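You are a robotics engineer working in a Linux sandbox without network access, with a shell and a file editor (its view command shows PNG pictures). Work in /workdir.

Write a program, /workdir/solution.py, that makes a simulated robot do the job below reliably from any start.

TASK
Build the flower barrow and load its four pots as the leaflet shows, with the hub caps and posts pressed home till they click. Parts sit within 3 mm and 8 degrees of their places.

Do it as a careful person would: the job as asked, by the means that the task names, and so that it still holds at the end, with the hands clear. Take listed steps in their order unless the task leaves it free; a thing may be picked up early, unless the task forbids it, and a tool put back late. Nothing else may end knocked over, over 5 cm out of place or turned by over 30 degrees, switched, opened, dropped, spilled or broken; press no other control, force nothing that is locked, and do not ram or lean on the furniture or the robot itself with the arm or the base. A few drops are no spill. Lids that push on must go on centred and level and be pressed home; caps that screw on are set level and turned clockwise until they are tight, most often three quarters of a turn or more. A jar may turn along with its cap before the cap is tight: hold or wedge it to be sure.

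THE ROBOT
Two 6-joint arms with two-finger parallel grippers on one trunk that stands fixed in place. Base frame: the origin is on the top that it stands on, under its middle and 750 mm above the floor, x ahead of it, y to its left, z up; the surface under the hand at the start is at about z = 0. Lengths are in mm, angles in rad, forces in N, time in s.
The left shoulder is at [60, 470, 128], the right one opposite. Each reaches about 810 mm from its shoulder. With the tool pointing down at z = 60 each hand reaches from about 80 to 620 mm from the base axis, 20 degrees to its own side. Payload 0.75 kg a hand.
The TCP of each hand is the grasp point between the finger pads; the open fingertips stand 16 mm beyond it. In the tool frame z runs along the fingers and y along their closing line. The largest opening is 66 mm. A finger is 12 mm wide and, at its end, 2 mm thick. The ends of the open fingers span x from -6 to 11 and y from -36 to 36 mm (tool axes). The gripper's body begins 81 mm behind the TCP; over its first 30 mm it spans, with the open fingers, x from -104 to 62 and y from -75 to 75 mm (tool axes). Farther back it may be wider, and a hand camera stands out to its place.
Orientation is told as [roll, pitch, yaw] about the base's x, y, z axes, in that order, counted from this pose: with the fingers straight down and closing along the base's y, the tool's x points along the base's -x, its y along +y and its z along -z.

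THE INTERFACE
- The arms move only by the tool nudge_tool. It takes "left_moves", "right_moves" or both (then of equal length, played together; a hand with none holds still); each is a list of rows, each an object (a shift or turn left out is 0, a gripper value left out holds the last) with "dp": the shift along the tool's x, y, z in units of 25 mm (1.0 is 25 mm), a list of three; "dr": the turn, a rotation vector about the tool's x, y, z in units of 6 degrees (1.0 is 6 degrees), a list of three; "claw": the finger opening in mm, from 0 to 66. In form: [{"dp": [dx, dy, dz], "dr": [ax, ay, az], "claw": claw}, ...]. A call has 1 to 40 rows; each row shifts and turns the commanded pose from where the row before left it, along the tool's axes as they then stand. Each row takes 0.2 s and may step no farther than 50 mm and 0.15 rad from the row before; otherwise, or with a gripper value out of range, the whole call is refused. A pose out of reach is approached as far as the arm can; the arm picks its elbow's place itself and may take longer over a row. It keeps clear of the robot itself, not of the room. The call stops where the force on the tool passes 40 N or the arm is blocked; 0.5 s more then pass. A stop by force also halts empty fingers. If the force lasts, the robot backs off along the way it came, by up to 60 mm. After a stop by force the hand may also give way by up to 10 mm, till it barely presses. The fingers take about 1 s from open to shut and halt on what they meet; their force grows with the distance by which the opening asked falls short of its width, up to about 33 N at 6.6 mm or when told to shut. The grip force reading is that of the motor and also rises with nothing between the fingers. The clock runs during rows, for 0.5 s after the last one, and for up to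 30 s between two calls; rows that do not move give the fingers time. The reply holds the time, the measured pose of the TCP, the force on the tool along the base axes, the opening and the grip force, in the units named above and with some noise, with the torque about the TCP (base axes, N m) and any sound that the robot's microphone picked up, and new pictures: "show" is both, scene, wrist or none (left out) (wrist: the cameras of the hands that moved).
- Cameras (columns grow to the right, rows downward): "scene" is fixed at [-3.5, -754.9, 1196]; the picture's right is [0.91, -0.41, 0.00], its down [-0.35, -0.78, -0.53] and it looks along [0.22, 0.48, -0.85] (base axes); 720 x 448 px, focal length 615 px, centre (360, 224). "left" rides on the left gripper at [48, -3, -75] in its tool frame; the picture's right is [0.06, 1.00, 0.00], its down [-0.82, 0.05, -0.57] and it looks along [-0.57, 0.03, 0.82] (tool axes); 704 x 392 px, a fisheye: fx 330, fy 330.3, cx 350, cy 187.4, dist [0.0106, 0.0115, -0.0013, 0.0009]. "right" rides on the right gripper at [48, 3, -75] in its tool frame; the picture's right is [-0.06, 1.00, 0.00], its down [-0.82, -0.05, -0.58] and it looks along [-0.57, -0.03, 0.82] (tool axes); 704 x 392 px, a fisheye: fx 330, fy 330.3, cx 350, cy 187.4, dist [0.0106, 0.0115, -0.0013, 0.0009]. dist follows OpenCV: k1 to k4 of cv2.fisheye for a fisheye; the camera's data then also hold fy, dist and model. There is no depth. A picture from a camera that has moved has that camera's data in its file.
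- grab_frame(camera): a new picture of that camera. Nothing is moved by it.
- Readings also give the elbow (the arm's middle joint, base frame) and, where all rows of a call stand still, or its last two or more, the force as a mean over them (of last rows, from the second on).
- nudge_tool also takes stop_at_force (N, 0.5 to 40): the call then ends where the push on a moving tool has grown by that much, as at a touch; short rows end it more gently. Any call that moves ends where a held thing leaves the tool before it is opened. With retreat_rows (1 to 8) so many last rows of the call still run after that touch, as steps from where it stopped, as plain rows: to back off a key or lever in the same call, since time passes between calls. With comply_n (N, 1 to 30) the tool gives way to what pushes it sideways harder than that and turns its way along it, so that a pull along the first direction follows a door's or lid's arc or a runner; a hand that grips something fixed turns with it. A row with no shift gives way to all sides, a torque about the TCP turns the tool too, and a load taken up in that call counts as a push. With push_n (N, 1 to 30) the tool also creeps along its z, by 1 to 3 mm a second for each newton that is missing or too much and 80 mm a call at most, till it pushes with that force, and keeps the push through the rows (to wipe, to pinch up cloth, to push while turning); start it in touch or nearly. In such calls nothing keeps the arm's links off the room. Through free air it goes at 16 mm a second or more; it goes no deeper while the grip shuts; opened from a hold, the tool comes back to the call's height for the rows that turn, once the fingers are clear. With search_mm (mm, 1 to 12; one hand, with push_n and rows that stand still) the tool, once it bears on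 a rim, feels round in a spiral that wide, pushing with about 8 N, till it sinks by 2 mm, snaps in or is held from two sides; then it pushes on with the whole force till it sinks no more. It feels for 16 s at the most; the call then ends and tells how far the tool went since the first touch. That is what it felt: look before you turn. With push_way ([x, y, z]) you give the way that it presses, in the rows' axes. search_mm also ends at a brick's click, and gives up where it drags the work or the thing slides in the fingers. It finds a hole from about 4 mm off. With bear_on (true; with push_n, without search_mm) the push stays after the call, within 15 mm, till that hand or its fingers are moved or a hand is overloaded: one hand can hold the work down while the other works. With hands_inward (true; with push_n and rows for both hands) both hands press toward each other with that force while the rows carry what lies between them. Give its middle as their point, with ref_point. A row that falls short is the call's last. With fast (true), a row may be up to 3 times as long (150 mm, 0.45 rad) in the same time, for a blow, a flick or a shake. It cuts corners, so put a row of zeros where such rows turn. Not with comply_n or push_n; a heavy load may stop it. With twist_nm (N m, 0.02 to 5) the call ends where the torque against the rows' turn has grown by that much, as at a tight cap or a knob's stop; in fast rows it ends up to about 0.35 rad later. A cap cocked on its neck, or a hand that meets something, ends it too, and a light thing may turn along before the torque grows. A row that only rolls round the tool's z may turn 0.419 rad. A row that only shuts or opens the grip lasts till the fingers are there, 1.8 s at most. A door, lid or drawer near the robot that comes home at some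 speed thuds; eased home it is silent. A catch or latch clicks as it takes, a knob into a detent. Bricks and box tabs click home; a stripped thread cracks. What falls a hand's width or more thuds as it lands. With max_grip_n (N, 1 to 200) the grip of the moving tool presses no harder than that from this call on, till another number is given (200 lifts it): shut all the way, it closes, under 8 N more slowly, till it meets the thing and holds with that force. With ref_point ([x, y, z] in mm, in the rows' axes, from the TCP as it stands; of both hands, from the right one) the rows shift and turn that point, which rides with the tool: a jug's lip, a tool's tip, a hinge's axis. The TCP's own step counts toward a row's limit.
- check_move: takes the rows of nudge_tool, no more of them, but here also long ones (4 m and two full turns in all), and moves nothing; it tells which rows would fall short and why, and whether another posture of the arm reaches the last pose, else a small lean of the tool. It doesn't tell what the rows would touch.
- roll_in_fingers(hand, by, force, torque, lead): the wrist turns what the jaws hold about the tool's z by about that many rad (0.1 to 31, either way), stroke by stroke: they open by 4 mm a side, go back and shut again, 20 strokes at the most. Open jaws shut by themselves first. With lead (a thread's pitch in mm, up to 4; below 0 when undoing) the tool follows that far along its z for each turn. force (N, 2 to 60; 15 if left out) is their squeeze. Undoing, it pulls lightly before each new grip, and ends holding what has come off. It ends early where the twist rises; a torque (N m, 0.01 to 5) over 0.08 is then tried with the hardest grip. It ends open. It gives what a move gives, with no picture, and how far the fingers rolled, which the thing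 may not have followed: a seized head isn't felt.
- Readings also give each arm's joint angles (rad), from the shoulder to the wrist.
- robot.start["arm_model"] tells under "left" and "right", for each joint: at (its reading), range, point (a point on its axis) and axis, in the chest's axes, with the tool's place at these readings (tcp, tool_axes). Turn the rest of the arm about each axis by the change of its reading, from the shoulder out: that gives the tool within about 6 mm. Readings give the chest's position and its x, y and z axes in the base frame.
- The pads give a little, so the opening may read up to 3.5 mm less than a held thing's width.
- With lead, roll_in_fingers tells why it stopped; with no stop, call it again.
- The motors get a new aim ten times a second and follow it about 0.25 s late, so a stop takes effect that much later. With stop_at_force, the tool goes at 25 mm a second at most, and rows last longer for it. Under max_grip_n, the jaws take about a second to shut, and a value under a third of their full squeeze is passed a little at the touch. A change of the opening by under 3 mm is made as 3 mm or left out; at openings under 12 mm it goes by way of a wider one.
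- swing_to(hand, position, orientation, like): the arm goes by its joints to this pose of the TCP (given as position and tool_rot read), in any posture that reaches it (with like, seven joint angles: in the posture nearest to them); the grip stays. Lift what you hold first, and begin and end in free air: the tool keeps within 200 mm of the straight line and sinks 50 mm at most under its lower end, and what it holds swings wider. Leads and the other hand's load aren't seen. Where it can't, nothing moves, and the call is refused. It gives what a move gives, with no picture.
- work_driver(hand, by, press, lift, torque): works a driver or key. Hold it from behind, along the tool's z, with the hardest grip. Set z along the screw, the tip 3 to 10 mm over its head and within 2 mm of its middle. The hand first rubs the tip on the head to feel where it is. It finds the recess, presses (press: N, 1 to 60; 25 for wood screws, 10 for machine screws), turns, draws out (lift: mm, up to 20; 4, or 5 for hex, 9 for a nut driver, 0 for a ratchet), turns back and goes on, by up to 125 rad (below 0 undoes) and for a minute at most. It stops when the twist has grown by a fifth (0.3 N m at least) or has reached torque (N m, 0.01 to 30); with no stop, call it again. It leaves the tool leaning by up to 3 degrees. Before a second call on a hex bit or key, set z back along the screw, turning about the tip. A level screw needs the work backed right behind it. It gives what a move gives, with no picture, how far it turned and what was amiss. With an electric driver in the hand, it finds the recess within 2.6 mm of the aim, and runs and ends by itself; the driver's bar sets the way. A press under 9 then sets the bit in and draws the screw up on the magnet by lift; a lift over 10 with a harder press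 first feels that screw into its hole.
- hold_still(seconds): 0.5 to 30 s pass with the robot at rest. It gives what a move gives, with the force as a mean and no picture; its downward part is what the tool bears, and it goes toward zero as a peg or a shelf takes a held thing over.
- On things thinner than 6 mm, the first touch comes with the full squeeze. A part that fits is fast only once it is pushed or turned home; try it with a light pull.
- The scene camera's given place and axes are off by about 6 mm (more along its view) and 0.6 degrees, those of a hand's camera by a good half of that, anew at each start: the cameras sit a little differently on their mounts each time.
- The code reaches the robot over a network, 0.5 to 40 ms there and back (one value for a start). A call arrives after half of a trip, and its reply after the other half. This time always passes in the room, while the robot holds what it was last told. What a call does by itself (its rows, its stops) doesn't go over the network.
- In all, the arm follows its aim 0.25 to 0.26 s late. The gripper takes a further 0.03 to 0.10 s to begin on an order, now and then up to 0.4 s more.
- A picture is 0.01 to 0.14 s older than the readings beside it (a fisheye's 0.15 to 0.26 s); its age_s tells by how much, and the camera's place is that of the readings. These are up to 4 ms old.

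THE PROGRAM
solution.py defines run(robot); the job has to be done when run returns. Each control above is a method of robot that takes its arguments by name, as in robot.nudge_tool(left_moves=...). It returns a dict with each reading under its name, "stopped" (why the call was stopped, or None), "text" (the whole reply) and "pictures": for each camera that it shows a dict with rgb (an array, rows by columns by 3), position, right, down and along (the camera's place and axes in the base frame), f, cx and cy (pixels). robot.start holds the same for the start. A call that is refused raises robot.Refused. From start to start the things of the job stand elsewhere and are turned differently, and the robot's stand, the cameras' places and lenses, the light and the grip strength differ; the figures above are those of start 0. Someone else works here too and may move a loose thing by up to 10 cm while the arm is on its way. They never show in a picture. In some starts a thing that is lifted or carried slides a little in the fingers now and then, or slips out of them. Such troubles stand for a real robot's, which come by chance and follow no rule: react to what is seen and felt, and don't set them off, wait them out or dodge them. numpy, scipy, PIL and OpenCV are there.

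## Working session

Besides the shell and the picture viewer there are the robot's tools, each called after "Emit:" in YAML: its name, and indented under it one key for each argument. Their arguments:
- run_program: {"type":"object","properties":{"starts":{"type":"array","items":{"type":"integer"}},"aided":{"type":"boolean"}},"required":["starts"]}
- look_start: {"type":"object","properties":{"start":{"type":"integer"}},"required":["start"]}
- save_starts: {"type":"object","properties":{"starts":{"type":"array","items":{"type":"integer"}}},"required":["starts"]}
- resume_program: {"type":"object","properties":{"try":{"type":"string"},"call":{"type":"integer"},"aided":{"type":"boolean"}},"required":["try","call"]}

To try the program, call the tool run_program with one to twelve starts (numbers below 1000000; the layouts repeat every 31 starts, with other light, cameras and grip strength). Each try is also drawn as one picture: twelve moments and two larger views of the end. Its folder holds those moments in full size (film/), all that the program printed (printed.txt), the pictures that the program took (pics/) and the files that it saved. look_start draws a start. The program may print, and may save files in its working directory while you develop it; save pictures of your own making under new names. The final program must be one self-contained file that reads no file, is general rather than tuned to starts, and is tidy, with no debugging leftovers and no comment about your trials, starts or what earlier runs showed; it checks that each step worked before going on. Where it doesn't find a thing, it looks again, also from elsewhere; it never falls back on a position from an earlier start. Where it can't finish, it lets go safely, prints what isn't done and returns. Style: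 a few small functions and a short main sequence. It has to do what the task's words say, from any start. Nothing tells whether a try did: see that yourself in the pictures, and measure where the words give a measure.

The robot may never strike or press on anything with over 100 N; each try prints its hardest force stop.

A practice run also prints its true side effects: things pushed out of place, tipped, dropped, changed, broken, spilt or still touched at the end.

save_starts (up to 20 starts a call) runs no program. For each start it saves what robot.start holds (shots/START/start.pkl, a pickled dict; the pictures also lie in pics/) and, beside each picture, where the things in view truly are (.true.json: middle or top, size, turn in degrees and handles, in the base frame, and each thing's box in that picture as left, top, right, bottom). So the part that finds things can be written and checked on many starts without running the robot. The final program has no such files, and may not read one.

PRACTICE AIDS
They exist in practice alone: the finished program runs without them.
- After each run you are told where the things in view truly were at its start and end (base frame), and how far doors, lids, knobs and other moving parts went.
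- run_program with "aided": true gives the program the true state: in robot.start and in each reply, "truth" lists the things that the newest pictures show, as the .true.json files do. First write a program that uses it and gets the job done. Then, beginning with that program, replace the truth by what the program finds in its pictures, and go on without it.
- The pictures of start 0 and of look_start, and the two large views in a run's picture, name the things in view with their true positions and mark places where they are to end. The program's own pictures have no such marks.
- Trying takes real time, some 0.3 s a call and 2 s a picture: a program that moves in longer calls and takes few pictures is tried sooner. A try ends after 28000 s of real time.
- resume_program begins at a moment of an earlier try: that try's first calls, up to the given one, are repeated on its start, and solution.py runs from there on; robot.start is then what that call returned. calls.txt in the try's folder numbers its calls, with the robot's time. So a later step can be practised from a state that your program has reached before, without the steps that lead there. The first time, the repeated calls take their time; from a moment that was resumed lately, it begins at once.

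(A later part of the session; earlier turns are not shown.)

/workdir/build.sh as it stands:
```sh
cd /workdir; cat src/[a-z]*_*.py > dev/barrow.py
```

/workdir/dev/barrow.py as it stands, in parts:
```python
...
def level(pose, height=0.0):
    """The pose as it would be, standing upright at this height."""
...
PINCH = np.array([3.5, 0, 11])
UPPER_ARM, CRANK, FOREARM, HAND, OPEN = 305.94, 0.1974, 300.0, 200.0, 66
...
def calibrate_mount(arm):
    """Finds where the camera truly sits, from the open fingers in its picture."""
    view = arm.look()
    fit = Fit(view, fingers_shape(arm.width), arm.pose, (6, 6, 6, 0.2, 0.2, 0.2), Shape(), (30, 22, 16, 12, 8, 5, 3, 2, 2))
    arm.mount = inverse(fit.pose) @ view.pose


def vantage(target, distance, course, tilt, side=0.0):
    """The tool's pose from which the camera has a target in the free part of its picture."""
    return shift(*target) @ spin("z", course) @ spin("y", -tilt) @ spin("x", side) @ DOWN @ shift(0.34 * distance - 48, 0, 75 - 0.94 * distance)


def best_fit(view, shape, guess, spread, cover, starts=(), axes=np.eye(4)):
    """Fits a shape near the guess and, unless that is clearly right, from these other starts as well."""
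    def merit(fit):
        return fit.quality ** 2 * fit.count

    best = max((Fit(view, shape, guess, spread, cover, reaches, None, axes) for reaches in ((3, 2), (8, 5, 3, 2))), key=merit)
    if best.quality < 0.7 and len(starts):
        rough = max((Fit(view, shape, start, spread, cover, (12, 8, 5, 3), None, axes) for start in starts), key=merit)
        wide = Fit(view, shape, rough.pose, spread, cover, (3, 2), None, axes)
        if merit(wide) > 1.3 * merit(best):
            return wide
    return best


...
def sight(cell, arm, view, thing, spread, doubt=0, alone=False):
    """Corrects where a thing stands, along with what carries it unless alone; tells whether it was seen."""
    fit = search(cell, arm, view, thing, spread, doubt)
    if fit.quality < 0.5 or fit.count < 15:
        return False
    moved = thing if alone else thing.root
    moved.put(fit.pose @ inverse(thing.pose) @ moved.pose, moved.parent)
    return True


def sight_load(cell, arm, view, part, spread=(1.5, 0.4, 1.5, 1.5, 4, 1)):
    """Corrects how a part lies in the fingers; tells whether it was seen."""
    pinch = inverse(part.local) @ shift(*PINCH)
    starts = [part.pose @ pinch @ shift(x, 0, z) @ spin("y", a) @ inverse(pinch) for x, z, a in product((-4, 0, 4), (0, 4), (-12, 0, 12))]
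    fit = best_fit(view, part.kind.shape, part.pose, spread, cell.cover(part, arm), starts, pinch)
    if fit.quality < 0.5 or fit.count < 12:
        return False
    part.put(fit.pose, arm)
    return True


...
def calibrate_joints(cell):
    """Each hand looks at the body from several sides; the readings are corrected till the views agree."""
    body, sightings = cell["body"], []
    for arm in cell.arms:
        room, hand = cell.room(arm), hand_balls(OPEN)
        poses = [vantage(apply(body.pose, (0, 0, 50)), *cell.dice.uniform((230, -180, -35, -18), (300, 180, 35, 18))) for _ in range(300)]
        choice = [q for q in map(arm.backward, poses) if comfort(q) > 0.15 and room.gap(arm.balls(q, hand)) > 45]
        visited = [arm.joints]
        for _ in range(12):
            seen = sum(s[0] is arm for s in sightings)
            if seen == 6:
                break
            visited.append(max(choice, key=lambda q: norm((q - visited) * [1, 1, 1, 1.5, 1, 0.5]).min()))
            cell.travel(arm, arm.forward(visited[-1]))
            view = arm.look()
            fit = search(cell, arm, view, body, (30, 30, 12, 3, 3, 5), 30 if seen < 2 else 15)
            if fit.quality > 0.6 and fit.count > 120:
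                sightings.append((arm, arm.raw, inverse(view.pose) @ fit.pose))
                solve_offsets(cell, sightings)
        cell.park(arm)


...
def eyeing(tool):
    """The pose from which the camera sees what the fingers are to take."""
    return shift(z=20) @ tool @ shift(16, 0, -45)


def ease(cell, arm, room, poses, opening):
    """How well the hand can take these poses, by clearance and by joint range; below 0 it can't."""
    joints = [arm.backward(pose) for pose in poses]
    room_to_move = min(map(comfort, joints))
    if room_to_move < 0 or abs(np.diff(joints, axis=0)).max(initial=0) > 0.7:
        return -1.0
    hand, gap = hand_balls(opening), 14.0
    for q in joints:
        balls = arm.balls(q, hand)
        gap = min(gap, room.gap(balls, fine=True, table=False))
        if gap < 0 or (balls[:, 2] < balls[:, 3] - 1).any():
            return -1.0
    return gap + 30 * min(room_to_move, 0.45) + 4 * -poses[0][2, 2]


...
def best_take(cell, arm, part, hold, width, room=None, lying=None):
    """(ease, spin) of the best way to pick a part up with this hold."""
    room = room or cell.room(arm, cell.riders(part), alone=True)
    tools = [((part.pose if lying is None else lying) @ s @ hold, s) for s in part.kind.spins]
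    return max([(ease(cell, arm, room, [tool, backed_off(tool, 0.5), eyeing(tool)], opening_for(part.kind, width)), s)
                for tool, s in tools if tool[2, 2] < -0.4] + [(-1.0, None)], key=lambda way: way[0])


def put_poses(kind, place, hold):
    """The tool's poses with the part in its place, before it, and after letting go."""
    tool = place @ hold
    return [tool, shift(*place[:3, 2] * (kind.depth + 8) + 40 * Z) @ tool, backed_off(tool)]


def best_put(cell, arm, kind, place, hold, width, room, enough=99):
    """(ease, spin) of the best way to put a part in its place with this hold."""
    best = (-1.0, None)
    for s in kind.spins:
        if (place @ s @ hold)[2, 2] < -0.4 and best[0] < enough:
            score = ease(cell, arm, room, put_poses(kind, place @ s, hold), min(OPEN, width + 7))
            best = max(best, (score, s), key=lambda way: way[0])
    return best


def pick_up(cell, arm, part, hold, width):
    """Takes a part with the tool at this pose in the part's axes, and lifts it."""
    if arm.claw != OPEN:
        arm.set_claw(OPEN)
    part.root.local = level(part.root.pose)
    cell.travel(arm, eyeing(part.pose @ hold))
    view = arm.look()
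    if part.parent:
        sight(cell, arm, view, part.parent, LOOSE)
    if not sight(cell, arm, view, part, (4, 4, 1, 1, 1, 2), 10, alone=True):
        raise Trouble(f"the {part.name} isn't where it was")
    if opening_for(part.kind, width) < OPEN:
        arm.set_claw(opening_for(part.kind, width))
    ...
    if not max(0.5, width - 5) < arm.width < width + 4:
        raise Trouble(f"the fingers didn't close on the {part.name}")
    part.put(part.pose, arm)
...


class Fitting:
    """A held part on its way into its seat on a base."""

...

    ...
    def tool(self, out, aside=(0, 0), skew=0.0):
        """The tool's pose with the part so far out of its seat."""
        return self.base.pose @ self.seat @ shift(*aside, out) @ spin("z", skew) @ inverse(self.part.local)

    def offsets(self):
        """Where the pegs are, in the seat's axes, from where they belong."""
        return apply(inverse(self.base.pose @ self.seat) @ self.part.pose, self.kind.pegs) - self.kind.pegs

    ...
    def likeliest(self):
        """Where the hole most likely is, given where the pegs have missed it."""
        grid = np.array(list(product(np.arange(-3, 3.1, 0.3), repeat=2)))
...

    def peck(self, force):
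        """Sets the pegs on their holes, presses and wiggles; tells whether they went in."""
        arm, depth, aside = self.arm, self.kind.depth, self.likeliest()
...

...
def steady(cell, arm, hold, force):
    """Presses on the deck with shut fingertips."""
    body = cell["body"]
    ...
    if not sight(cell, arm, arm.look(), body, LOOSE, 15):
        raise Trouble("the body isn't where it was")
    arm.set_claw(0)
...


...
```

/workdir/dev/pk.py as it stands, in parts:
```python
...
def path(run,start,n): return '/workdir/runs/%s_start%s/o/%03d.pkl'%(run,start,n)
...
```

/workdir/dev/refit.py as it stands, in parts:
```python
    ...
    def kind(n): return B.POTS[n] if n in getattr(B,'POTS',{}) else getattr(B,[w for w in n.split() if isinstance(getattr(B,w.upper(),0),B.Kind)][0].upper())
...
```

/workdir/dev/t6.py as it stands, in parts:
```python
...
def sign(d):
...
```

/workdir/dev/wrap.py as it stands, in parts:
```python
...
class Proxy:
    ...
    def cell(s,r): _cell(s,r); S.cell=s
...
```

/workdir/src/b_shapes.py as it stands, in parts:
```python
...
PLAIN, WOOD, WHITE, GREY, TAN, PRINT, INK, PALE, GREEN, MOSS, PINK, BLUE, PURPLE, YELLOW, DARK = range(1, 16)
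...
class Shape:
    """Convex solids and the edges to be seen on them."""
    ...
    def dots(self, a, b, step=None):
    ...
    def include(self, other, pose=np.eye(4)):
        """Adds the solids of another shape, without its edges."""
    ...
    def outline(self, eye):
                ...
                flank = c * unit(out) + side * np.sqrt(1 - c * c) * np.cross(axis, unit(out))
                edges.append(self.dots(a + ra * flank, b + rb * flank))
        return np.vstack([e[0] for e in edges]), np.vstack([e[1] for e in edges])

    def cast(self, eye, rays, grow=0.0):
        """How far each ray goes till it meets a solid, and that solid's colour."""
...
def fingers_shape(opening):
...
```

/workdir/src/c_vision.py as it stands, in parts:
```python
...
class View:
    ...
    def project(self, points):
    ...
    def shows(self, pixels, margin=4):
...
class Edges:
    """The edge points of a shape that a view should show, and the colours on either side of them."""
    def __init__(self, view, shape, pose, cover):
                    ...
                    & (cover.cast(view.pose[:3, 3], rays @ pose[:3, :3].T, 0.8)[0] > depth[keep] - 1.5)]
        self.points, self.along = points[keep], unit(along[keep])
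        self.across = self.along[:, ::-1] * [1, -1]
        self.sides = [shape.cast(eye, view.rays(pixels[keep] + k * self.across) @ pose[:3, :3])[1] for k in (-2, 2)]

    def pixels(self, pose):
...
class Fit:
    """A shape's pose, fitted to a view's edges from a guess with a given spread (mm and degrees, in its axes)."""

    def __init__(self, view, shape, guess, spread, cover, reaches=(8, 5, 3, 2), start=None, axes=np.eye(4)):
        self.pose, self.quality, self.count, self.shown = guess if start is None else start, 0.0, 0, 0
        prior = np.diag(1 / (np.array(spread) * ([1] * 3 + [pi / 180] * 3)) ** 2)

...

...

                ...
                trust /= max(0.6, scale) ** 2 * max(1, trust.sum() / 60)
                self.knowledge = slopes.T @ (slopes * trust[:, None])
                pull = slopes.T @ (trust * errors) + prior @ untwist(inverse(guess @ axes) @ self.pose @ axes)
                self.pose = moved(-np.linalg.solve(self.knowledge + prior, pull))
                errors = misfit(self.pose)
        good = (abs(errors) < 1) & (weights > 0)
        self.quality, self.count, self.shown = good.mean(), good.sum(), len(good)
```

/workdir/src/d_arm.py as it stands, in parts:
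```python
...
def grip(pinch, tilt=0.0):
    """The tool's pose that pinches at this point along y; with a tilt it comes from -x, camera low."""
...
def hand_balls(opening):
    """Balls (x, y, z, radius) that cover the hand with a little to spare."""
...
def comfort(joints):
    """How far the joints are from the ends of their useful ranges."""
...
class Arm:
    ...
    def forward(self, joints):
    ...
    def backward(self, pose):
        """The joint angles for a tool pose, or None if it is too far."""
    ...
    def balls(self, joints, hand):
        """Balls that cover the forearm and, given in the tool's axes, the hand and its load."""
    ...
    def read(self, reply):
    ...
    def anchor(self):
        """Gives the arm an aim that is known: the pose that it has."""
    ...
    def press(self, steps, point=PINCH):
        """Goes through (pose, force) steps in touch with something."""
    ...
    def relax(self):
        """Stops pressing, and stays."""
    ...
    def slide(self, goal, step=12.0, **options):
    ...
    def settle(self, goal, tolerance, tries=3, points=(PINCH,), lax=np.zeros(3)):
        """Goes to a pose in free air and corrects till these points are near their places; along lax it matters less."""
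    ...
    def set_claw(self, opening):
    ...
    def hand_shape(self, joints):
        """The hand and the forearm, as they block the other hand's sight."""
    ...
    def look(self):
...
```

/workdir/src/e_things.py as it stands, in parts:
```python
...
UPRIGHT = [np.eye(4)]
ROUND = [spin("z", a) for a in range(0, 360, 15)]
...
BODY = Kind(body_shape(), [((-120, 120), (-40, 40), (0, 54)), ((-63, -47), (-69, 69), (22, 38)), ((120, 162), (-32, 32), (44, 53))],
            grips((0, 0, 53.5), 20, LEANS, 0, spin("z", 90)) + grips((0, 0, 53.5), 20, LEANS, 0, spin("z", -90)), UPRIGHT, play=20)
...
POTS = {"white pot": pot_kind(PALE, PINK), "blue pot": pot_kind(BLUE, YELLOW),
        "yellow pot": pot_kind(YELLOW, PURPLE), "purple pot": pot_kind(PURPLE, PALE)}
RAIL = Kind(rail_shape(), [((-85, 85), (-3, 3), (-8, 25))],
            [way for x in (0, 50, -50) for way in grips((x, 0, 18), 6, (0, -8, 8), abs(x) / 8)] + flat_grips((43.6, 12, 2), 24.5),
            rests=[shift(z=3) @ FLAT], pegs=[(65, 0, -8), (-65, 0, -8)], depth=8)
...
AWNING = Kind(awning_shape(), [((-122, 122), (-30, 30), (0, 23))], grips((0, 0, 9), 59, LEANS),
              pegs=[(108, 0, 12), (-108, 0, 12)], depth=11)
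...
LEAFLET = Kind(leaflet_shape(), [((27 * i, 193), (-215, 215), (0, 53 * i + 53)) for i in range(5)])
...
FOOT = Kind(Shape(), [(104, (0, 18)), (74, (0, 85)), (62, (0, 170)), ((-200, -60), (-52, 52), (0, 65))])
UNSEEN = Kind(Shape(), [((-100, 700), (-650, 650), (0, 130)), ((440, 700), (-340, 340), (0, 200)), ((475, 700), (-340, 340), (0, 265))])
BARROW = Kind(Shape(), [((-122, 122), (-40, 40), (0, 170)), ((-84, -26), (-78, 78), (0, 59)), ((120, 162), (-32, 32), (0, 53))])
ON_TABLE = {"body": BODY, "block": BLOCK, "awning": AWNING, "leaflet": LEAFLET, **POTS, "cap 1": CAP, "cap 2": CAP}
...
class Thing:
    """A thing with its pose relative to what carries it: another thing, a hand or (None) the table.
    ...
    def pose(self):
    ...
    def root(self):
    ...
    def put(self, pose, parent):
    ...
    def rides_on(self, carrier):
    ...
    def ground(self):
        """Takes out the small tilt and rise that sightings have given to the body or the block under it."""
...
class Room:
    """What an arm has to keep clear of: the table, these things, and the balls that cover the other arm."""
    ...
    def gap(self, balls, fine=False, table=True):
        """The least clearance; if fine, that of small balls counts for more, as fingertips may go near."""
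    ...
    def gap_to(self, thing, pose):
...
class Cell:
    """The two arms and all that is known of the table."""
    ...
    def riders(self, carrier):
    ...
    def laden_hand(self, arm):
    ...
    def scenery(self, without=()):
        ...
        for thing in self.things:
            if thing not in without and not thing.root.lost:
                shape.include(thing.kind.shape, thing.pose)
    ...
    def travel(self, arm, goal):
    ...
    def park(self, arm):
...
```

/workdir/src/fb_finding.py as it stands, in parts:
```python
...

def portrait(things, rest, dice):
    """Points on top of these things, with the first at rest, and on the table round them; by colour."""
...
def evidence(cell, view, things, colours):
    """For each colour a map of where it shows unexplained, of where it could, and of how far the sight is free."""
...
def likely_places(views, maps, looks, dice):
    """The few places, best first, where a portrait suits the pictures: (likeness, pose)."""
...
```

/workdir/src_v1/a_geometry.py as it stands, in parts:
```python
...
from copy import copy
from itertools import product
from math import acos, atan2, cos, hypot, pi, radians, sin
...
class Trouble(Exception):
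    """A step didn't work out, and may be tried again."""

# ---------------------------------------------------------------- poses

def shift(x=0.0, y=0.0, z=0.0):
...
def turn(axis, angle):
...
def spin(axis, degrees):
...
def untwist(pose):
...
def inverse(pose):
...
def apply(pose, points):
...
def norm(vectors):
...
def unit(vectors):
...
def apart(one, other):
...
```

```bash
cd /workdir && python - <<'E'
import re
def sub(f,a,b,n=1):
    s=open(f).read(); assert a in s,(f,a); open(f,'w').write(s.replace(a,b,n))
sub('src/b_shapes.py',"edges.append(self.dots(a + ra * flank, b + rb * flank))","edges.append(self.dots(a + ra * flank, b + rb * flank, min(self.step, norm(b - a) / 9)))")
sub('src/c_vision.py',"""        self.points, self.along = points[keep], unit(along[keep])
""","""        patches = np.c_[pixels[keep] // 3, (np.arctan2(*along[keep].T) + 0.5) % pi // 0.8]
        keep = keep[np.unique(patches, axis=0, return_index=True)[1]]
        self.points, self.along = points[keep], unit(along[keep])
""")
sub('src/e_things.py',"(0, 130)), ((440","(0, 140)), ((440")
E
cat > src/fa_seeing.py <<'E'
# ---------------------------------------------------------------- looking

ROUGH = (12, 12, 5, 1.5, 1.5, 6)
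LOOSE = (6, 6, 1.5, 0.6, 0.6, 4)
NUDGED = (2, 2, 0.7, 0.3, 0.3, 1)
SEATED = (2, 2, 2, 3, 3, 3)
HELD = (1.5, 0.4, 1.5, 1.5, 4, 1)


def calibrate_mount(arm):
    """Finds where the camera truly sits, from the open fingers in its picture."""
    view = arm.look()
    fit = Fit(view, fingers_shape(arm.width), arm.pose, (6, 6, 6, 0.2, 0.2, 0.2), Shape(), (30, 22, 16, 12, 8, 5, 3, 2, 2))
    arm.mount = inverse(fit.pose) @ view.pose


def vantage(target, distance, course, tilt, side):
    """The tool's pose from which the camera has a target in the free part of its picture."""
    facing = shift(*target) @ spin("z", course) @ spin("y", -tilt) @ spin("x", side)
    return facing @ DOWN @ shift(0.34 * distance - 48, 0, 75 - 0.94 * distance)


def viewpoints(cell, arm, targets, distances, tilts, clearance=35):
    """Random tool poses, within reach and clear of everything, that look at these targets."""
    room, hand = cell.room(arm), cell.laden_hand(arm)
    for target in targets:
        tool = vantage(target, *cell.dice.uniform(*zip(distances, (-180, 180), tilts, (-18, 18))))
        joints = arm.backward(tool)
        if comfort(joints) > 0.12 and room.gap(arm.balls(joints, hand)) > clearance:
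            yield tool


def imagined(arm, tool, scenery):
    """The camera as it would be with the tool at this pose, and all that would block its sight."""
    lens = copy(arm.view)
    lens.pose = tool @ arm.mount
    return lens, copy(scenery).include(fingers_shape(arm.width), tool)


def look_at(cell, thing, arms, distances=(150, 280), merit=lambda tool: 1):
    """Takes a picture from where an empty hand sees the most of a thing."""
    middle, ways = apply(thing.pose, thing.kind.balls[:, :3].mean(0)), []
    for arm in arms:
        scenery = cell.scenery([thing]).include(arm.mate.hand_shape(arm.mate.joints))
        for tool in islice(viewpoints(cell, arm, [middle] * 400, distances, (-55, 35), 25), 25):
            lens, cover = imagined(arm, tool, scenery)
            shown = len(Edges(lens, thing.kind.shape, thing.pose, cover).points)
            ways.append((shown * merit(tool) / (1 + norm(arm.backward(tool) - arm.joints) / 10), arm, tool))
    if not ways:
        raise Trouble(f"no hand can get a look at the {thing.name}")
    _, arm, tool = max(ways, key=first)
    cell.travel(arm, tool)
    return arm.look()


def best_fit(view, shape, guess, spread, cover, starts, axes):
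    """Fits a shape near the guess and, unless that is clearly right, from these other starts as well."""
    def fit(start, reaches):
        return Fit(view, shape, start, spread, cover, reaches, axes)

    def merit(result):
        return result.quality ** 2 * result.count

    best = max(fit(guess, (3, 2)), fit(guess, (8, 5, 3, 2)), key=merit)
    if best.quality < 0.7 and len(starts):
        wide = fit(max((fit(start, (12, 8, 5, 3)) for start in starts), key=merit).pose, (3, 2))
        if merit(wide) > 1.3 * merit(best):
            return wide
    return best


def search(cell, view, thing, spread, doubt=0):
    """The best fit of a thing that may be this far from where it is expected; the spread is in level axes."""
    pace = 0.05 * apart(view.pose, thing.pose)
    steps = np.arange(-(doubt // pace), doubt // pace + 1) * pace
    starts = [shift(x, y) @ thing.pose for x, y in product(steps, steps)] * (doubt > 0)
    axes = inverse(thing.pose) @ shift(*thing.pose[:3, 3])
    return best_fit(view, thing.kind.shape, thing.pose, spread, cell.cover(view, [thing]), starts, axes)


def sight(cell, view, thing, spread, doubt=0, alone=False):
    """Corrects where a thing stands, along with what carries it unless alone; tells whether it was seen."""
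    fit = search(cell, view, thing, spread, doubt)
    if fit.good:
        moved = thing if alone else thing.root
        moved.put(fit.pose @ inverse(thing.pose) @ moved.pose, moved.parent)
    return fit.good


def sight_load(cell, view, part, spread=HELD, slides=(-4, 0, 4)):
    """Corrects how a part lies in the fingers; tells whether it was seen."""
    pinch = inverse(part.local) @ shift(*PINCH)
    starts = [part.pose @ pinch @ shift(x, 0, z) @ spin("y", a) @ inverse(pinch) for x, z, a in product(slides, (0, 4), (-12, 0, 12))]
    fit = best_fit(view, part.kind.shape, part.pose, spread, cell.cover(view, [part]), starts, pinch)
    if fit.good:
        part.put(fit.pose, part.parent)
    return fit.good


def solve_offsets(cell, sightings):
    """Finds the joint offsets, and the body's place, that best explain how the body was seen; gives the misfit."""
    body = cell["body"]

    def place(x):
        return shift(x[12], x[13]) @ body.pose @ turn("z", x[14] / 100)

    def misfit(x):
        offsets, back = dict(zip(cell.arms, x[:12].reshape(2, 6) / 100)), inverse(place(x))
        errors = [untwist(back @ arm.forward(raw + offsets[arm]) @ arm.mount @ seen) * [1.4, 1.4, 1.4, 130, 200, 250]
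                  for arm, raw, seen in sightings]
        return np.concatenate(errors + [x[:12] / np.tile([2.5, 1.2, 1.2, 4, 3, 4], 2)])

    best = least_squares(misfit, np.concatenate([arm.offsets * 100 for arm in cell.arms] + [np.zeros(3)]), loss="soft_l1")
    cell.left.offsets, cell.right.offsets = best.x[:12].reshape(2, 6) / 100
    body.local = place(best.x)
    return abs(best.fun).max()


def calibrate_joints(cell):
    """Each hand looks at the body from several sides; the readings are corrected till the views agree."""
    body, sightings, misfit = cell["body"], [], 99
    body.ground()
    for arm in cell.arms:
        tools = viewpoints(cell, arm, [apply(body.pose, (0, 0, 50))] * 600, (235, 320), (-35, 35), 25)
        choice, visited, seen = list(map(arm.backward, tools)), [arm.joints], 0
        while seen < 6 and len(visited) < min(seen + 6, len(choice)):
            visited.append(max(choice, key=lambda q: norm((q - visited) * [1, 1, 1, 1.5, 1, 0.5]).min()))
            cell.travel(arm, arm.forward(visited[-1]))
            view = arm.look()
            fit = search(cell, view, body, (30, 30, 12, 3, 3, 5), 30 if seen < 2 else 15)
            if fit.quality > 0.6 and fit.count > 100:
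                sightings.append((arm, arm.raw, inverse(view.pose) @ fit.pose))
                misfit, seen = solve_offsets(cell, sightings), seen + 1
        cell.park(arm)
        if seen < 4 or misfit > 12:
            raise Trouble(f"the {arm.name} hand's views of the body don't agree")


E
python - <<'E'
def sub(f,a,b,n=1):
    s=open(f).read(); assert a in s,(f,a); open(f,'w').write(s.replace(a,b,n))
f='/workdir/src/c_vision.py'
sub(f,'''in its axes)."""

    def __init__(self, view, shape, guess, spread, cover, reaches=(8, 5, 3, 2), start=None, axes=np.eye(4)):
        self.pose, self.quality, self.count, self.shown = guess if start is None else start, 0.0, 0, 0
''','''in these axes)."""

    def __init__(self, view, shape, guess, spread, cover, reaches, axes=np.eye(4)):
        self.pose, self.quality, self.count, self.good = guess, 0.0, 0, False
''')
sub(f,'''                self.knowledge = slopes.T @ (slopes * trust[:, None])
''','')
sub(f,'np.linalg.solve(self.knowledge + prior, pull)','np.linalg.solve(slopes.T @ (slopes * trust[:, None]) + prior, pull)')
sub(f,'''        good = (abs(errors) < 1) & (weights > 0)
        self.quality, self.count, self.shown = good.mean(), good.sum(), len(good)
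''','''        matched = (abs(errors) < 1) & (weights > 0)
        self.quality, self.count = matched.mean(), matched.sum()
        self.good = self.quality >= 0.5 and self.count >= 14
''')
f='/workdir/src/a_geometry.py'
sub(f,'from itertools import product','from itertools import islice, product')
sub(f,'''# ---------------------------------------------------------------- poses
''','''def first(entry):
    return entry[0]


# ---------------------------------------------------------------- poses
''')
f='/workdir/src/fb_finding.py'
sub(f,'''def portrait(things, rest, dice):''','''TABLE = np.array([(x, y, 10.0) for x in range(-30, 620, 30) for y in range(-560, 440, 30)
                  if 105 < hypot(x - 60, abs(y) - 470) < 640 and hypot(x, y) > 55])


def leaflet_portrait(dice):
    """Points on the leaflet's white face, on its drawings and on the table before it; by colour."""
    def face(y, up):
        return np.c_[135 / 297 * up, y, 265 / 297 * up]

    across, up = dice.uniform((-210, 0), (210, 1), (150, 2)).T
    drawings = np.repeat([(100, 48), (-93, 50), (155, 128), (52, 128), (-45, 128), (-150, 128)], 10, axis=0)
    return {PRINT: face(across, 297 * up ** 1.5), WOOD: np.c_[-4 - 25 * up, across, 0 * up][:50],
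            INK: face(*(drawings + dice.normal(0, 6, drawings.shape)).T)}


def portrait(things, rest, dice):''')
s=open(f).read().rstrip('\n')+'''


def guesses(cell, view, thing):
    """Where a lost thing may be, by this view: (likeness, carrier, pose on it)."""
    group = [thing] + [t for t in cell.riders(thing) if t is not thing and not t.lost]
    found = [(0.8, parent, local) for parent, local in thing.homes]
    for rest in thing.kind.rests:
        looks = portrait(group, rest, cell.dice)
        places = likely_places([view], [evidence(cell, view, group, looks)], looks, cell.dice)
        found += [(score, None, place @ rest) for score, place in places[:3] if score > 0.25]
    return found


def detect(cell, views, thing):
    """Finds a lost thing by its colours, and makes sure of it by its edges."""
    if thing.kind is LEAFLET:
        looks = leaflet_portrait(cell.dice)
        score, place = likely_places(views, [evidence(cell, view, [thing], looks) for view in views], looks, cell.dice)[0]
        thing.local, thing.lost = (place, False) if score > 0.3 else (thing.local, True)
        return
    best = (0, thing.parent, thing.local)
    for view in views:
        for score, thing.parent, thing.local in guesses(cell, view, thing):
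            thing.lost = False
            fit = search(cell, view, thing, SEATED if thing.parent else ROUGH)
            thing.put(fit.pose, thing.parent)
            best = max(best, (fit.good * score * fit.quality * fit.count ** 0.1, thing.parent, thing.local), key=first)
    merit, thing.parent, thing.local = best
    thing.lost = merit == 0
    if thing.parent is None and not thing.lost:
        thing.local = at_rest(thing.kind, thing.local, views)


def in_sight(view, cover):
    """How well a view shows each spot of the table, from 0 to 1."""
    eye = view.pose[:3, 3]
    depth, rays = norm(TABLE - eye), unit(TABLE - eye)
    shown = view.shows(view.project(TABLE), 22) & (cover.cast(eye, rays, 5)[0] > depth)
    return shown * np.clip((-rays[:, 2] - 0.55) / 0.15, 0, 1) * np.clip((660 - depth) / 100, 0, 1)


def look_round(cell, odds):
    """Takes a picture of those spots of the table that have the best odds."""
    ways = []
    for arm in cell.arms:
        scenery = cell.scenery().include(arm.mate.hand_shape(arm.mate.joints))
        for tool in viewpoints(cell, arm, cell.dice.choice(TABLE, 250, p=odds / odds.sum()), (300, 450), (-35, 20)):
            ways.append((odds @ in_sight(*imagined(arm, tool, scenery)) / (1 + norm(arm.backward(tool) - arm.joints) / 20), arm, tool))
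    if not ways:
        raise Trouble("no hand can get a look at the table")
    _, arm, tool = max(ways, key=first)
    cell.travel(arm, tool)
    return arm.look()


def survey(cell, things, least=1):
    """Looks over the table, first around where these things were, till all of them are found."""
    odds, views = 0.01 + sum(np.exp(-norm(TABLE - thing.pose[:3, 3]) / 50) for thing in things), []
    for thing in things:
        thing.lost = True
    while any(thing.lost for thing in things):
        if len(views) == 16:
            raise Trouble(f"the {next(thing.name for thing in things if thing.lost)} can't be found")
        views.append(look_round(cell, odds))
        odds = odds * (1 - 0.9 * in_sight(views[-1], cell.cover(views[-1])))
        for thing in things * (len(views) >= least):
            if thing.lost:
                detect(cell, views if len(views) == least or thing.kind is LEAFLET else views[-1:], thing)


'''
s=s.replace('''    if thing.parent is None and not thing.lost:
        thing.local = at_rest(thing.kind, thing.local, views)
''','')
open(f,'w').write(s)
E
```

```text
(no output)
```

```bash
cd /workdir && sed -i 's/^ROUGH = .*/ROUGH = (12, 12, 2, 1, 1, 6)/' src/fa_seeing.py && sed -i 's/if thing not in without and not thing.root.lost:/if not (thing in without or thing.lost or thing.root.lost):/' src/e_things.py && cat > src/g_skills.py <<'E'
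# ---------------------------------------------------------------- handling

def backed_off(tool, share=1.0):
    return shift(z=22 * share) @ tool @ shift(z=-28 * share)


def eyeing(tool):
    """The pose from which the camera sees what the fingers are to take."""
    return shift(z=20) @ tool @ shift(16, 0, -45)


def ease(arm, room, poses, opening):
    """How well the hand can take these poses, by clearance and by joint range; below 0 it can't."""
    if poses[0][2, 2] > -0.4:
        return -1.0
    joints = [arm.backward(pose) for pose in poses]
    room_to_move = min(map(comfort, joints))
    if room_to_move < 0 or abs(np.diff(joints, axis=0)).max() > 0.7:
        return -1.0
    hand, gap = hand_balls(min(OPEN, opening)), 14.0
    for q in joints:
        balls = arm.balls(q, hand)
        gap = min(gap, room.gap(balls, fine=True, table=False))
        if gap < 0 or (balls[:, 2] < balls[:, 3] - 1).any():
            return -1.0
    return gap + 30 * min(room_to_move, 0.45) - 4 * poses[0][2, 2]


def take_poses(tool):
    return [tool, backed_off(tool, 0.5), eyeing(tool)]


def put_poses(kind, place, hold):
    """The tool's poses with the part in its place, before it, and after letting go."""
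    return [place @ hold, shift(z=40) @ place @ shift(z=kind.depth + 11) @ hold, backed_off(place @ hold)]


def best_take(arm, room, kind, pose, hold, width):
    """(ease, spin) of the best way to pick a part up with this hold."""
    return max(((ease(arm, room, take_poses(pose @ s @ hold), width + kind.play), s) for s in kind.spins), key=first)


def best_put(arm, room, kind, place, hold, width, enough=99):
    """(ease, spin) of the best way to put a part in its place with this hold."""
    best = (-1.0, None)
    for s in kind.spins:
        if best[0] < enough:
            best = max(best, (ease(arm, room, put_poses(kind, place, s @ hold), width + 7), s), key=first)
    return best


def respun(part, hold, taken, put):
    """Gives a part the axes that it will have in its place; gives the hold in those axes."""
    part.local = part.local @ taken @ inverse(put)
    return put @ hold


def take_hold(cell, arm, part, hold, width):
    """Closes the fingers on a part, with the tool at this pose in the part's axes."""
    if arm.claw != OPEN:
        arm.set_claw(OPEN)
    part.ground()
    cell.travel(arm, eyeing(part.pose @ hold))
    view = arm.look()
    carried = isinstance(part.parent, Thing) and sight(cell, view, part.parent, LOOSE, 10)
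    if not sight(cell, view, part, NUDGED if carried else LOOSE, 0 if carried else 10, alone=True):
        raise Trouble(f"the {part.name} isn't where it was")
    opening = min(OPEN, width + part.kind.play)
    if opening < OPEN:
        arm.set_claw(opening)
    arm.settle(backed_off(part.pose @ hold, 0.45), 2, 2, lax=Z)
    arm.settle(part.pose @ hold, 1.6, 3)
    arm.set_claw(0)
    if not max(0.5, width - 5) < arm.width < width + 4:
        withdraw(arm, opening)
        raise Trouble(f"the fingers didn't close on the {part.name}")
    part.put(part.pose, arm)
    part.local = shift(y=-apply(part.local @ hold, PINCH)[1]) @ part.local


def lift(arm):
    arm.slide(shift(z=14) @ arm.pose, 4, free=False, rest=0)
    arm.slide(shift(z=25) @ arm.pose)


def withdraw(arm, opening):
    arm.set_claw(min(OPEN, opening))
    arm.slide(backed_off(arm.pose, 0.5), 6, free=False, rest=0)
    arm.slide(backed_off(arm.pose, 0.8))


def set_down(cell, arm, thing, spot):
    def tool(height):
        return shift(z=height) @ spot @ inverse(thing.local)

    cell.travel(arm, tool(22))
    sight_load(cell, arm.look(), thing)
    arm.settle(tool(6), 2.5, 2)
    arm.slide(tool(-1.5), 3, free=False)
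    thing.put(shift(*(thing.pose - spot)[:2, 3]) @ spot, None)
    withdraw(arm, arm.width + 7)


def steady(cell, arm, hold, force):
    """Presses on the deck with shut fingertips."""
    body = cell["body"]
    if arm.claw != OPEN:
        arm.set_claw(OPEN)
    cell.travel(arm, backed_off(body.pose @ hold, 1.5))
    if not sight(cell, arm.look(), body, LOOSE, 15):
        raise Trouble("the body isn't where it was")
    arm.set_claw(0)
    arm.settle(shift(z=8) @ body.pose @ hold, 2.5, 2)
    shares = ((4, 0 * Z), (1, 0 * Z), (0, 0.2 * Z), (0, 0.6 * Z), (0, Z), (0, X + Y + Z))
    arm.press([(shift(z=height) @ body.pose @ hold, force * share) for height, share in shares])


class Fitting:
    """A held part on its way into its seat on a base."""

    def __init__(self, cell, arm, job):
        self.cell, self.arm, self.job, self.part, self.base = cell, arm, job, cell[job.name], cell[job.base]
        self.kind, self.misses, self.witnessed = self.part.kind, [], False

    @property
    def place(self):
        return self.base.pose @ self.job.seat

    @property
    def inward(self):
        return -self.place[:3, 2]

    @property
    def pegs(self):
        return apply(self.part.local, self.kind.pegs)

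    def tool(self, out, aside=(0, 0), skew=0.0):
        """The tool's pose with the part so far out of its seat."""
        return self.place @ shift(*aside, out) @ spin("z", skew) @ inverse(self.part.local)

    def offsets(self):
        """Where the pegs are, in the seat's axes, from where they belong."""
        return apply(inverse(self.place) @ self.part.pose, self.kind.pegs) - self.kind.pegs

    def entered(self):
        return self.offsets()[:, 2].max() < self.kind.depth - 3.5 and norm(self.offsets()[:, :2]).max() < 4

    def look(self, spread=NUDGED, doubt=0):
        view = self.arm.look()
        sight_load(self.cell, view, self.part, *[(0.1, 0.4, 0.1, 1.5, 0.1, 1), ()] * self.witnessed)
        return sight(self.cell, view, self.base, spread, doubt)

    def witness(self):
        """Has the other hand look across a long part, which its own camera sees end on."""
        cell, across = self.cell, self.part.pose[:3, 1]
        view = look_at(cell, self.part, [self.arm.mate], (200, 320), lambda tool: abs(across @ (tool @ self.arm.mount)[:3, 2]))
        fit = search(cell, view, self.base, ROUGH, 10)
        if fit.good:
            view.pose = self.base.pose @ inverse(fit.pose) @ view.pose
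            self.witnessed = sight_load(cell, view, self.part, (5, 0.2, 2, 0.5, 4, 0.2), range(-12, 13, 4))
        cell.park(self.arm.mate)

    def approach(self):
        """Brings the part near its seat, where the camera sees both."""
        toward = np.sign((self.arm.shoulder - self.place[:3, 3]) @ self.place[:3, 1])
        self.witnessed, self.misses = False, []
        self.cell.travel(self.arm, shift(z=32) @ self.tool(self.kind.depth + 11, (0, 75 * toward * (self.kind is AWNING))))
        if not self.look(LOOSE, 15):
            raise Trouble(f"the {self.base.name} isn't where it was")
        if self.kind is AWNING:
            self.arm.slide(self.tool(self.kind.depth + 30))
        if self.kind is RAIL:
            self.witness()

    def likeliest(self):
        """Where the hole most likely is, given where the pegs have missed it."""
        grid = np.array(list(product(np.arange(-3, 3.1, 0.3), repeat=2)))
        odds = np.exp(-norm(grid) ** 2 / 3)
        for miss in self.misses:
            odds *= 1 - 0.7 * np.exp(-norm(grid - miss) ** 2 / 1.5)
        return grid[odds.argmax()]

    def peck(self):
        """Sets the pegs on their holes, presses and wiggles; tells whether they went in."""
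        arm, depth, aside = self.arm, self.kind.depth, self.likeliest()
        for out in (11, 7.5, 4.5):
            arm.slide(self.tool(depth + out, aside))
        self.look()
        arm.settle(self.tool(depth + 2.5, aside), 0.9, 4, self.pegs, self.inward)
        touch, push = self.tool(depth - 2, aside), self.job.touch * self.inward
        arm.press([(self.tool(depth + 0.5, aside), 0 * push)] + [(touch, k * push) for k in (0, 0.3, 0.6, 1)], self.pegs.mean(0))
        tried = self.offsets()[:, :2].mean(0)
        if self.offsets()[:, 2].max() > depth - 4:
            skew = 1.2 * (len(self.kind.pegs) > 1)
            ring = [self.tool(depth - 2, aside + 1.5 * np.array([cos(a), sin(a)]), skew * sin(a * 1.5)) for a in np.arange(1, 13) * pi / 4]
            arm.press([(pose, push) for pose in ring + [touch]], self.pegs.mean(0))
        self.look()
        if not self.entered():
            self.misses.append(tried)
            self.back_out()
        return self.entered()

    def back_out(self):
        self.arm.relax()
        self.arm.slide(shift(*self.inward * min(-1, self.offsets()[:, 2].min() - self.kind.depth - 6)) @ self.arm.pose, 4, free=False)

    def push_home(self, clicks):
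        """Pushes the part in, ever harder, till it is home; a push fit, till so many have clicked."""
        for force in (10, 15, 20, 25, 28) if self.kind.snaps else (4, 7, 10):
            aside, out = self.offsets()[:, :2].mean(0).clip(-1, 1), max(0, self.offsets()[:, 2].mean())
            steps = [(self.tool(max(0, out - k), aside), force * self.inward) for k in np.arange(2, out + 5, 3)]
            self.arm.press(steps, self.pegs.mean(0))
            self.look()
            if self.cell.clicks >= clicks if self.kind.snaps else self.offsets()[:, 2].max() < 1.2:
                break
        self.arm.relax()

    def insert(self):
        """Finds the holes with the pegs, in a few rounds of tries."""
        for _ in range(3):
            if self.entered():
                return
            self.approach()
            if any(self.peck() for _ in range(3)):
                return
        raise Trouble(f"the {self.part.name} didn't go in")


E
cat > src/h_plans.py <<'E'
# ---------------------------------------------------------------- planning

class Job:
    """A part and its seat on a base, the force to feel for that with, and where and how hard to hold the deck down."""

    def __init__(self, name, seat, base="body", touch=7, steady_at=(), weight=16):
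        self.name, self.seat, self.base, self.touch, self.steady_at, self.weight = name, seat, base, touch, steady_at, weight


def on_axle(side, out):
    return shift(-55, side * out, 30) @ spin("x", -90 * side)


AWNING_SEAT = shift(z=147)
OVER_AXLE = ((-50, 0), (-50, 22), (-50, -22), (0, 0))
NEAR_AXLE = ((0, 0), (50, 0), (108, 0))
HANDLE_END = ((108, 0), (104, 26), (104, -26))
JOBS = [Job("wheel 1", on_axle(1, 56.3), touch=4, steady_at=NEAR_AXLE, weight=20),
        Job("wheel 2", on_axle(-1, 56.3), touch=4, steady_at=NEAR_AXLE, weight=20),
        Job("cap 1", on_axle(1, 60.8), touch=5, steady_at=OVER_AXLE, weight=24),
        Job("cap 2", on_axle(-1, 60.8), touch=5, steady_at=OVER_AXLE, weight=24),
        Job("white pot", shift(-75, 0, 45)), Job("blue pot", shift(-25, 0, 45)),
        Job("yellow pot", shift(25, 0, 45)), Job("purple pot", shift(75, 0, 45)),
        Job("rail 1", shift(0, -32, 54)), Job("rail 2", shift(0, 32, 54)),
        Job("post 1", shift(-108, 0, 54), steady_at=HANDLE_END), Job("post 2", shift(108, 0, 54)),
        Job("awning", AWNING_SEAT), Job("sign", shift(z=23), base="awning")]
NO_BALLS = np.zeros((0, 4))


def hand_at(arm, tools, opening):
    """The balls that an arm fills at these tool poses."""
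    return np.vstack([arm.balls(arm.backward(tool), hand_balls(min(OPEN, opening))) for tool in tools])


def best_steadying(arm, room, spots, body_pose):
    """(ease, hold) of the best way to press on the deck at one of these spots."""
    best = (-1.0, None)
    for (x, y), tilt, s in product(spots, (0, 15, -15, 30, -30), ROUND[::3]):
        hold = shift(x, y, 58.5 + abs(tilt) / 20) @ s @ grip((0, 0, 0), tilt)
        score = ease(arm, room, [body_pose @ hold, backed_off(body_pose @ hold, 1.5)], 0)
        best = max(best, (score * (1 - abs(x - spots[0][0]) / 300), hold), key=first)
        if best[0] > 24:
            break
    return best


def takes_of(cell, part, pose=None, without=()):
    """The ways to have a part in a hand: (ease, drawback, arm, hold, width, spin)."""
    if part.parent in cell.arms and pose is None:
        return [(30, 0, part.parent, inverse(part.local), part.parent.width, np.eye(4))]
    room, ways = Room([t for t in cell.things if t not in without and not t.rides_on(part) and t.root.parent is None]), []
    for arm, (hold, width, drawback) in product(cell.arms, part.kind.grips):
        score, s = best_take(arm, room, part.kind, part.pose if pose is None else pose, hold, width)
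        ways.append((score, drawback, arm, hold, width, s))
    return ways


def plan_job(cell, job, lying=None):
    """(arm, hold, width, spin to take, spin to put, the other hand's hold on the deck), or None."""
    part, base = cell[job.name], cell[job.base]
    place, ways = base.pose @ job.seat, []
    things = [t for t in cell.things if t is not part and not (part.kind is RAIL and t.name in POTS and t.parent is base)]
    for take, drawback, arm, hold, width, taken in takes_of(cell, part, lying):
        put, spun = best_put(arm, Room(things), part.kind, place, hold, width) if take >= 0 else (-1, None)
        if put >= 0:
            ways.append((min(take, put) + put / 4 - drawback, arm, hold, width, taken, spun))
    for _, arm, hold, width, taken, spun in sorted(ways, key=first, reverse=True):
        room = Room([t for t in things if t is not base], hand_at(arm, put_poses(part.kind, place, spun @ hold), width + 7))
        score, steadying = best_steadying(arm.mate, room, job.steady_at, base.pose)
        if score >= 0 or not job.steady_at:
            return arm, hold, width, taken, spun, steadying
    return None


def rate_spot(spot, jobs, takers, things):
    """How well the jobs can be done with the body at this spot, and the balls that the hands then fill."""
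    room, scores, filled = Room(things + [Thing("body", BODY, spot)]), [], []
    for job in jobs:
        kind, ways = takers[job.name]
        place, best = spot @ (AWNING_SEAT @ job.seat if job.base == "awning" else job.seat), (-1.0,)
        for drawback, arm, hold, width in ways:
            score, s = best_put(arm, room, kind, place, hold, width, enough=27)
            if score >= 0:
                best = max(best, (score * (1 - drawback / 80), arm, put_poses(kind, place, s @ hold), width), key=first)
            if best[0] > 25 * (1 - drawback / 80):
                break
        if best[0] < 4:
            return -99, None
        score, arm, poses, width = best
        filled.append(hand_at(arm, poses, width))
        if job.steady_at:
            score = min(score, best_steadying(arm.mate, Room(things, filled[-1]), job.steady_at, spot)[0])
        scores.append(score)
    return (min(scores) + np.mean(scores) / 2 if min(scores) >= 4 else -99), np.vstack(filled)


def takers_of(cell, job):
    """The part's kind, and the (drawback, arm, hold, width) with which it can be had in its turn, if need be after moving it."""
    part, gone = cell[job.name], [cell["body"]] + [cell[j.name] for j in JOBS[:JOBS.index(job)]]
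    ways = [(drawback + 30 * (score < 3), arm, hold, width) for score, drawback, arm, hold, width, _ in takes_of(cell, part, None, gone)]
    return part.kind, sorted((way for way in ways if way[0] < 30 or part.parent is None), key=first)


def in_the_way(things, spot):
    barrow = Room([Thing("barrow", BARROW, spot)])
    return [t for t in things if t.parent is None and barrow.gap_to(t, t.pose) < (45 if t.kind is AWNING else 20)]


def make_room(cell, jobs):
    """Stands the body where these jobs can be done, after clearing that spot."""
    body = cell["body"]
    things = [t for t in cell.things if t.root is not body and t.parent not in cell.arms]
    takers, rated = {job.name: takers_of(cell, job) for job in jobs}, []
    spots = [shift(x, y) @ spin("z", a) for x, y, a in product(range(170, 320, 20), range(-110, 71, 20), range(0, 360, 15))]
    spots.sort(key=lambda spot: norm((spot[:2, 3] - [230, 0]) * [1, 1.3]) + 90 * abs(spot[1, 0]))
    for spot in [level(body.pose)] + spots:
        blocking = in_the_way(things, spot)
        if len(rated) < 30 and all(t.kind.grips for t in blocking):
            score, filled = rate_spot(spot, jobs, takers, [t for t in things if t not in blocking])
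            if score > 0:
                rated.append((score - 4 * len(blocking) + 6 * (apart(spot, level(body.pose)) < 0.01), spot, blocking, filled))
    if not rated:
        raise Trouble("there is no room to work on the barrow")
    _, spot, blocking, filled = max(rated, key=first)
    for thing in sorted(blocking, key=lambda t: t.kind is AWNING):
        carry(cell, thing, free_spots(cell, thing, spot, filled))
    if apart(spot, level(body.pose)) > 0.01:
        carry(cell, body, [spot])


def free_spots(cell, thing, barrow_at, filled=NO_BALLS, rests=UPRIGHT):
    """Poses, best first, in which a loose thing can lie clear of everything."""
    room = Room([t for t in cell.things if t is not thing] + [Thing("barrow", BARROW, barrow_at)], filled)
    turns = [0] if thing.kind.spins is ROUND and rests is UPRIGHT else range(0, 360, 30)
    spots = [shift(x, y) @ spin("z", a) @ rest for x, y, a, rest in product(range(120, 500, 25), range(-440, 200, 25), turns, rests)]
    spots = [(room.gap_to(thing, spot), spot) for spot in spots]
    return [spot for gap, spot in sorted(spots, key=lambda way: apart(way[1], shift(280, -260)) / 12 - min(60, way[0])) if gap > 25]


def carry(cell, thing, spots, suits=lambda spot: True):
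    """Picks a thing up and stands it on the first of these spots that suits and can be reached."""
    takes = [way for way in takes_of(cell, thing) if way[0] >= 0 and cell.load(way[2]) in (None, thing)]
    room = Room([t for t in cell.things if not t.rides_on(thing) and t.root.parent is None])
    for spot in spots:
        ways = []
        for take, drawback, arm, hold, width, taken in takes:
            put, spun = best_put(arm, room, thing.kind, spot, hold, width)
            ways += [(min(take, put) - drawback, arm, hold, width, taken, spun)] * (put >= 0)
        if ways and suits(spot):
            _, arm, hold, width, taken, spun = max(ways, key=first)
            cell.park(arm.mate)
            hold = respun(thing, hold, taken, spun)
            if thing.parent is not arm:
                take_hold(cell, arm, thing, hold, width)
                lift(arm)
            return set_down(cell, arm, thing, spot)
    raise Trouble(f"the {thing.name} can't be moved")


E
cat > src/i_main.py <<'E'
# ---------------------------------------------------------------- building

def make_way(cell, job):
    """Moves the part, or else the barrow, so that a job becomes possible."""
    part = cell[job.name]
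    if part.parent is None and any(way[0] >= 0 for way in takes_of(cell, part)):
        spots = free_spots(cell, part, cell["body"].pose, rests=part.kind.rests)
        carry(cell, part, spots[:400], lambda spot: plan_job(cell, job, spot))
    else:
        make_room(cell, JOBS[JOBS.index(job):])


def seated(cell, job, arm):
    """Looks whether a part sits in its place, and notes where it is seen."""
    part, base = cell[job.name], cell[job.base]
    for attempt in range(3):
        view = look_at(cell, part, [arm]) if attempt else arm.look()
        if sight(cell, view, base, LOOSE, 10) and sight(cell, view, part, SEATED, alone=True):
            errors = apply(inverse(job.seat) @ part.local, part.kind.pegs) - part.kind.pegs
            if abs(errors).max() < 2 and job.seat[:3, 2] @ part.local[:3, 2] > cos(radians(5)):
                part.local = job.seat
                return True
    return False


def do_job(cell, job):
    """Picks a part up, fits it while the other hand holds the barrow, and checks it."""
    part, base = cell[job.name], cell[job.base]
    if plan_job(cell, job) is None:
        make_way(cell, job)
    plan = plan_job(cell, job)
    if plan is None:
        raise Trouble(f"there is no way to fit the {job.name}")
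    arm, hold, width, taken, spun, steadying = plan
    fitting, helper = Fitting(cell, arm, job), arm.mate
    cell.park(helper)
    hold = respun(part, hold, taken, spun)
    if part.parent is not arm:
        take_hold(cell, arm, part, hold, width)
        if not fitting.entered():
            lift(arm)
    if steadying is not None:
        if not fitting.entered() and Room([], hand_at(helper, [base.pose @ steadying], OPEN)).gap(arm.balls(arm.joints, cell.laden_hand(arm)), table=False) < 80:
            cell.park(arm)
        steady(cell, helper, steadying, -job.weight * Z - fitting.inward * [1, 1, 0] * job.weight / 4)
    base.ground()
    clicks = sum(cell[j.name].kind.snaps for j in JOBS[:JOBS.index(job) + 1])
    fitting.insert()
    fitting.push_home(clicks)
    part.homes.append((base, job.seat))
    part.put(part.pose, base)
    withdraw(arm, arm.width + 7)
    if steadying is not None:
        helper.relax()
        withdraw(helper, 0)
        cell.park(helper)
    if not seated(cell, job, arm) or cell.clicks < clicks:
        raise Trouble(f"the {job.name} isn't home")


def recover(cell, job):
    """After a trouble: draws the hands back, and finds the body and whatever else may have moved."""
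    for arm in cell.arms:
        load = cell.load(arm)
        if load and arm.width < 1.5:
            load.put(level(load.pose), None)
            load.lost = True
        arm.relax()
        arm.slide(shift(z=40) @ arm.pose, free=False)
        arm.anchor()
        if not cell.load(arm):
            arm.set_claw(OPEN)
    for arm in cell.arms:
        cell.park(arm)
    doubtful = [cell["body"]] + ([cell[job.name].root, cell[job.name]] if job else [])
    survey(cell, [t for t in cell.things if t.parent not in cell.arms and (t in doubtful or t.lost and t.pose[2, 3] > -500)])


def persist(cell, step, job=None):
    """Does a step; after a trouble it recovers and tries again."""
    for attempt in range(6):
        try:
            if attempt:
                recover(cell, job)
            return step()
        except Trouble:
            if attempt == 5:
                raise


def get_ready(cell):
    """Calibrates the cameras and the joints, and finds everything on the table."""
    for arm in cell.arms:
        arm.anchor()
        cell.park(arm)
        calibrate_mount(arm)
    survey(cell, [cell["body"]])
    persist(cell, lambda: calibrate_joints(cell))
    persist(cell, lambda: survey(cell, [cell[name] for name in ON_TABLE], 5))
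    cell.things.remove(cell["unseen"])


def run(robot):
    cell = Cell(robot)
    get_ready(cell)
    persist(cell, lambda: make_room(cell, JOBS))
    for job in JOBS:
        persist(cell, lambda: do_job(cell, job), job)
    for arm in cell.arms:
        cell.park(arm)
E
sh build.sh && python -c "
import sys; sys.path.insert(0,'dev'); import barrow"
```

```text
(no output)
```

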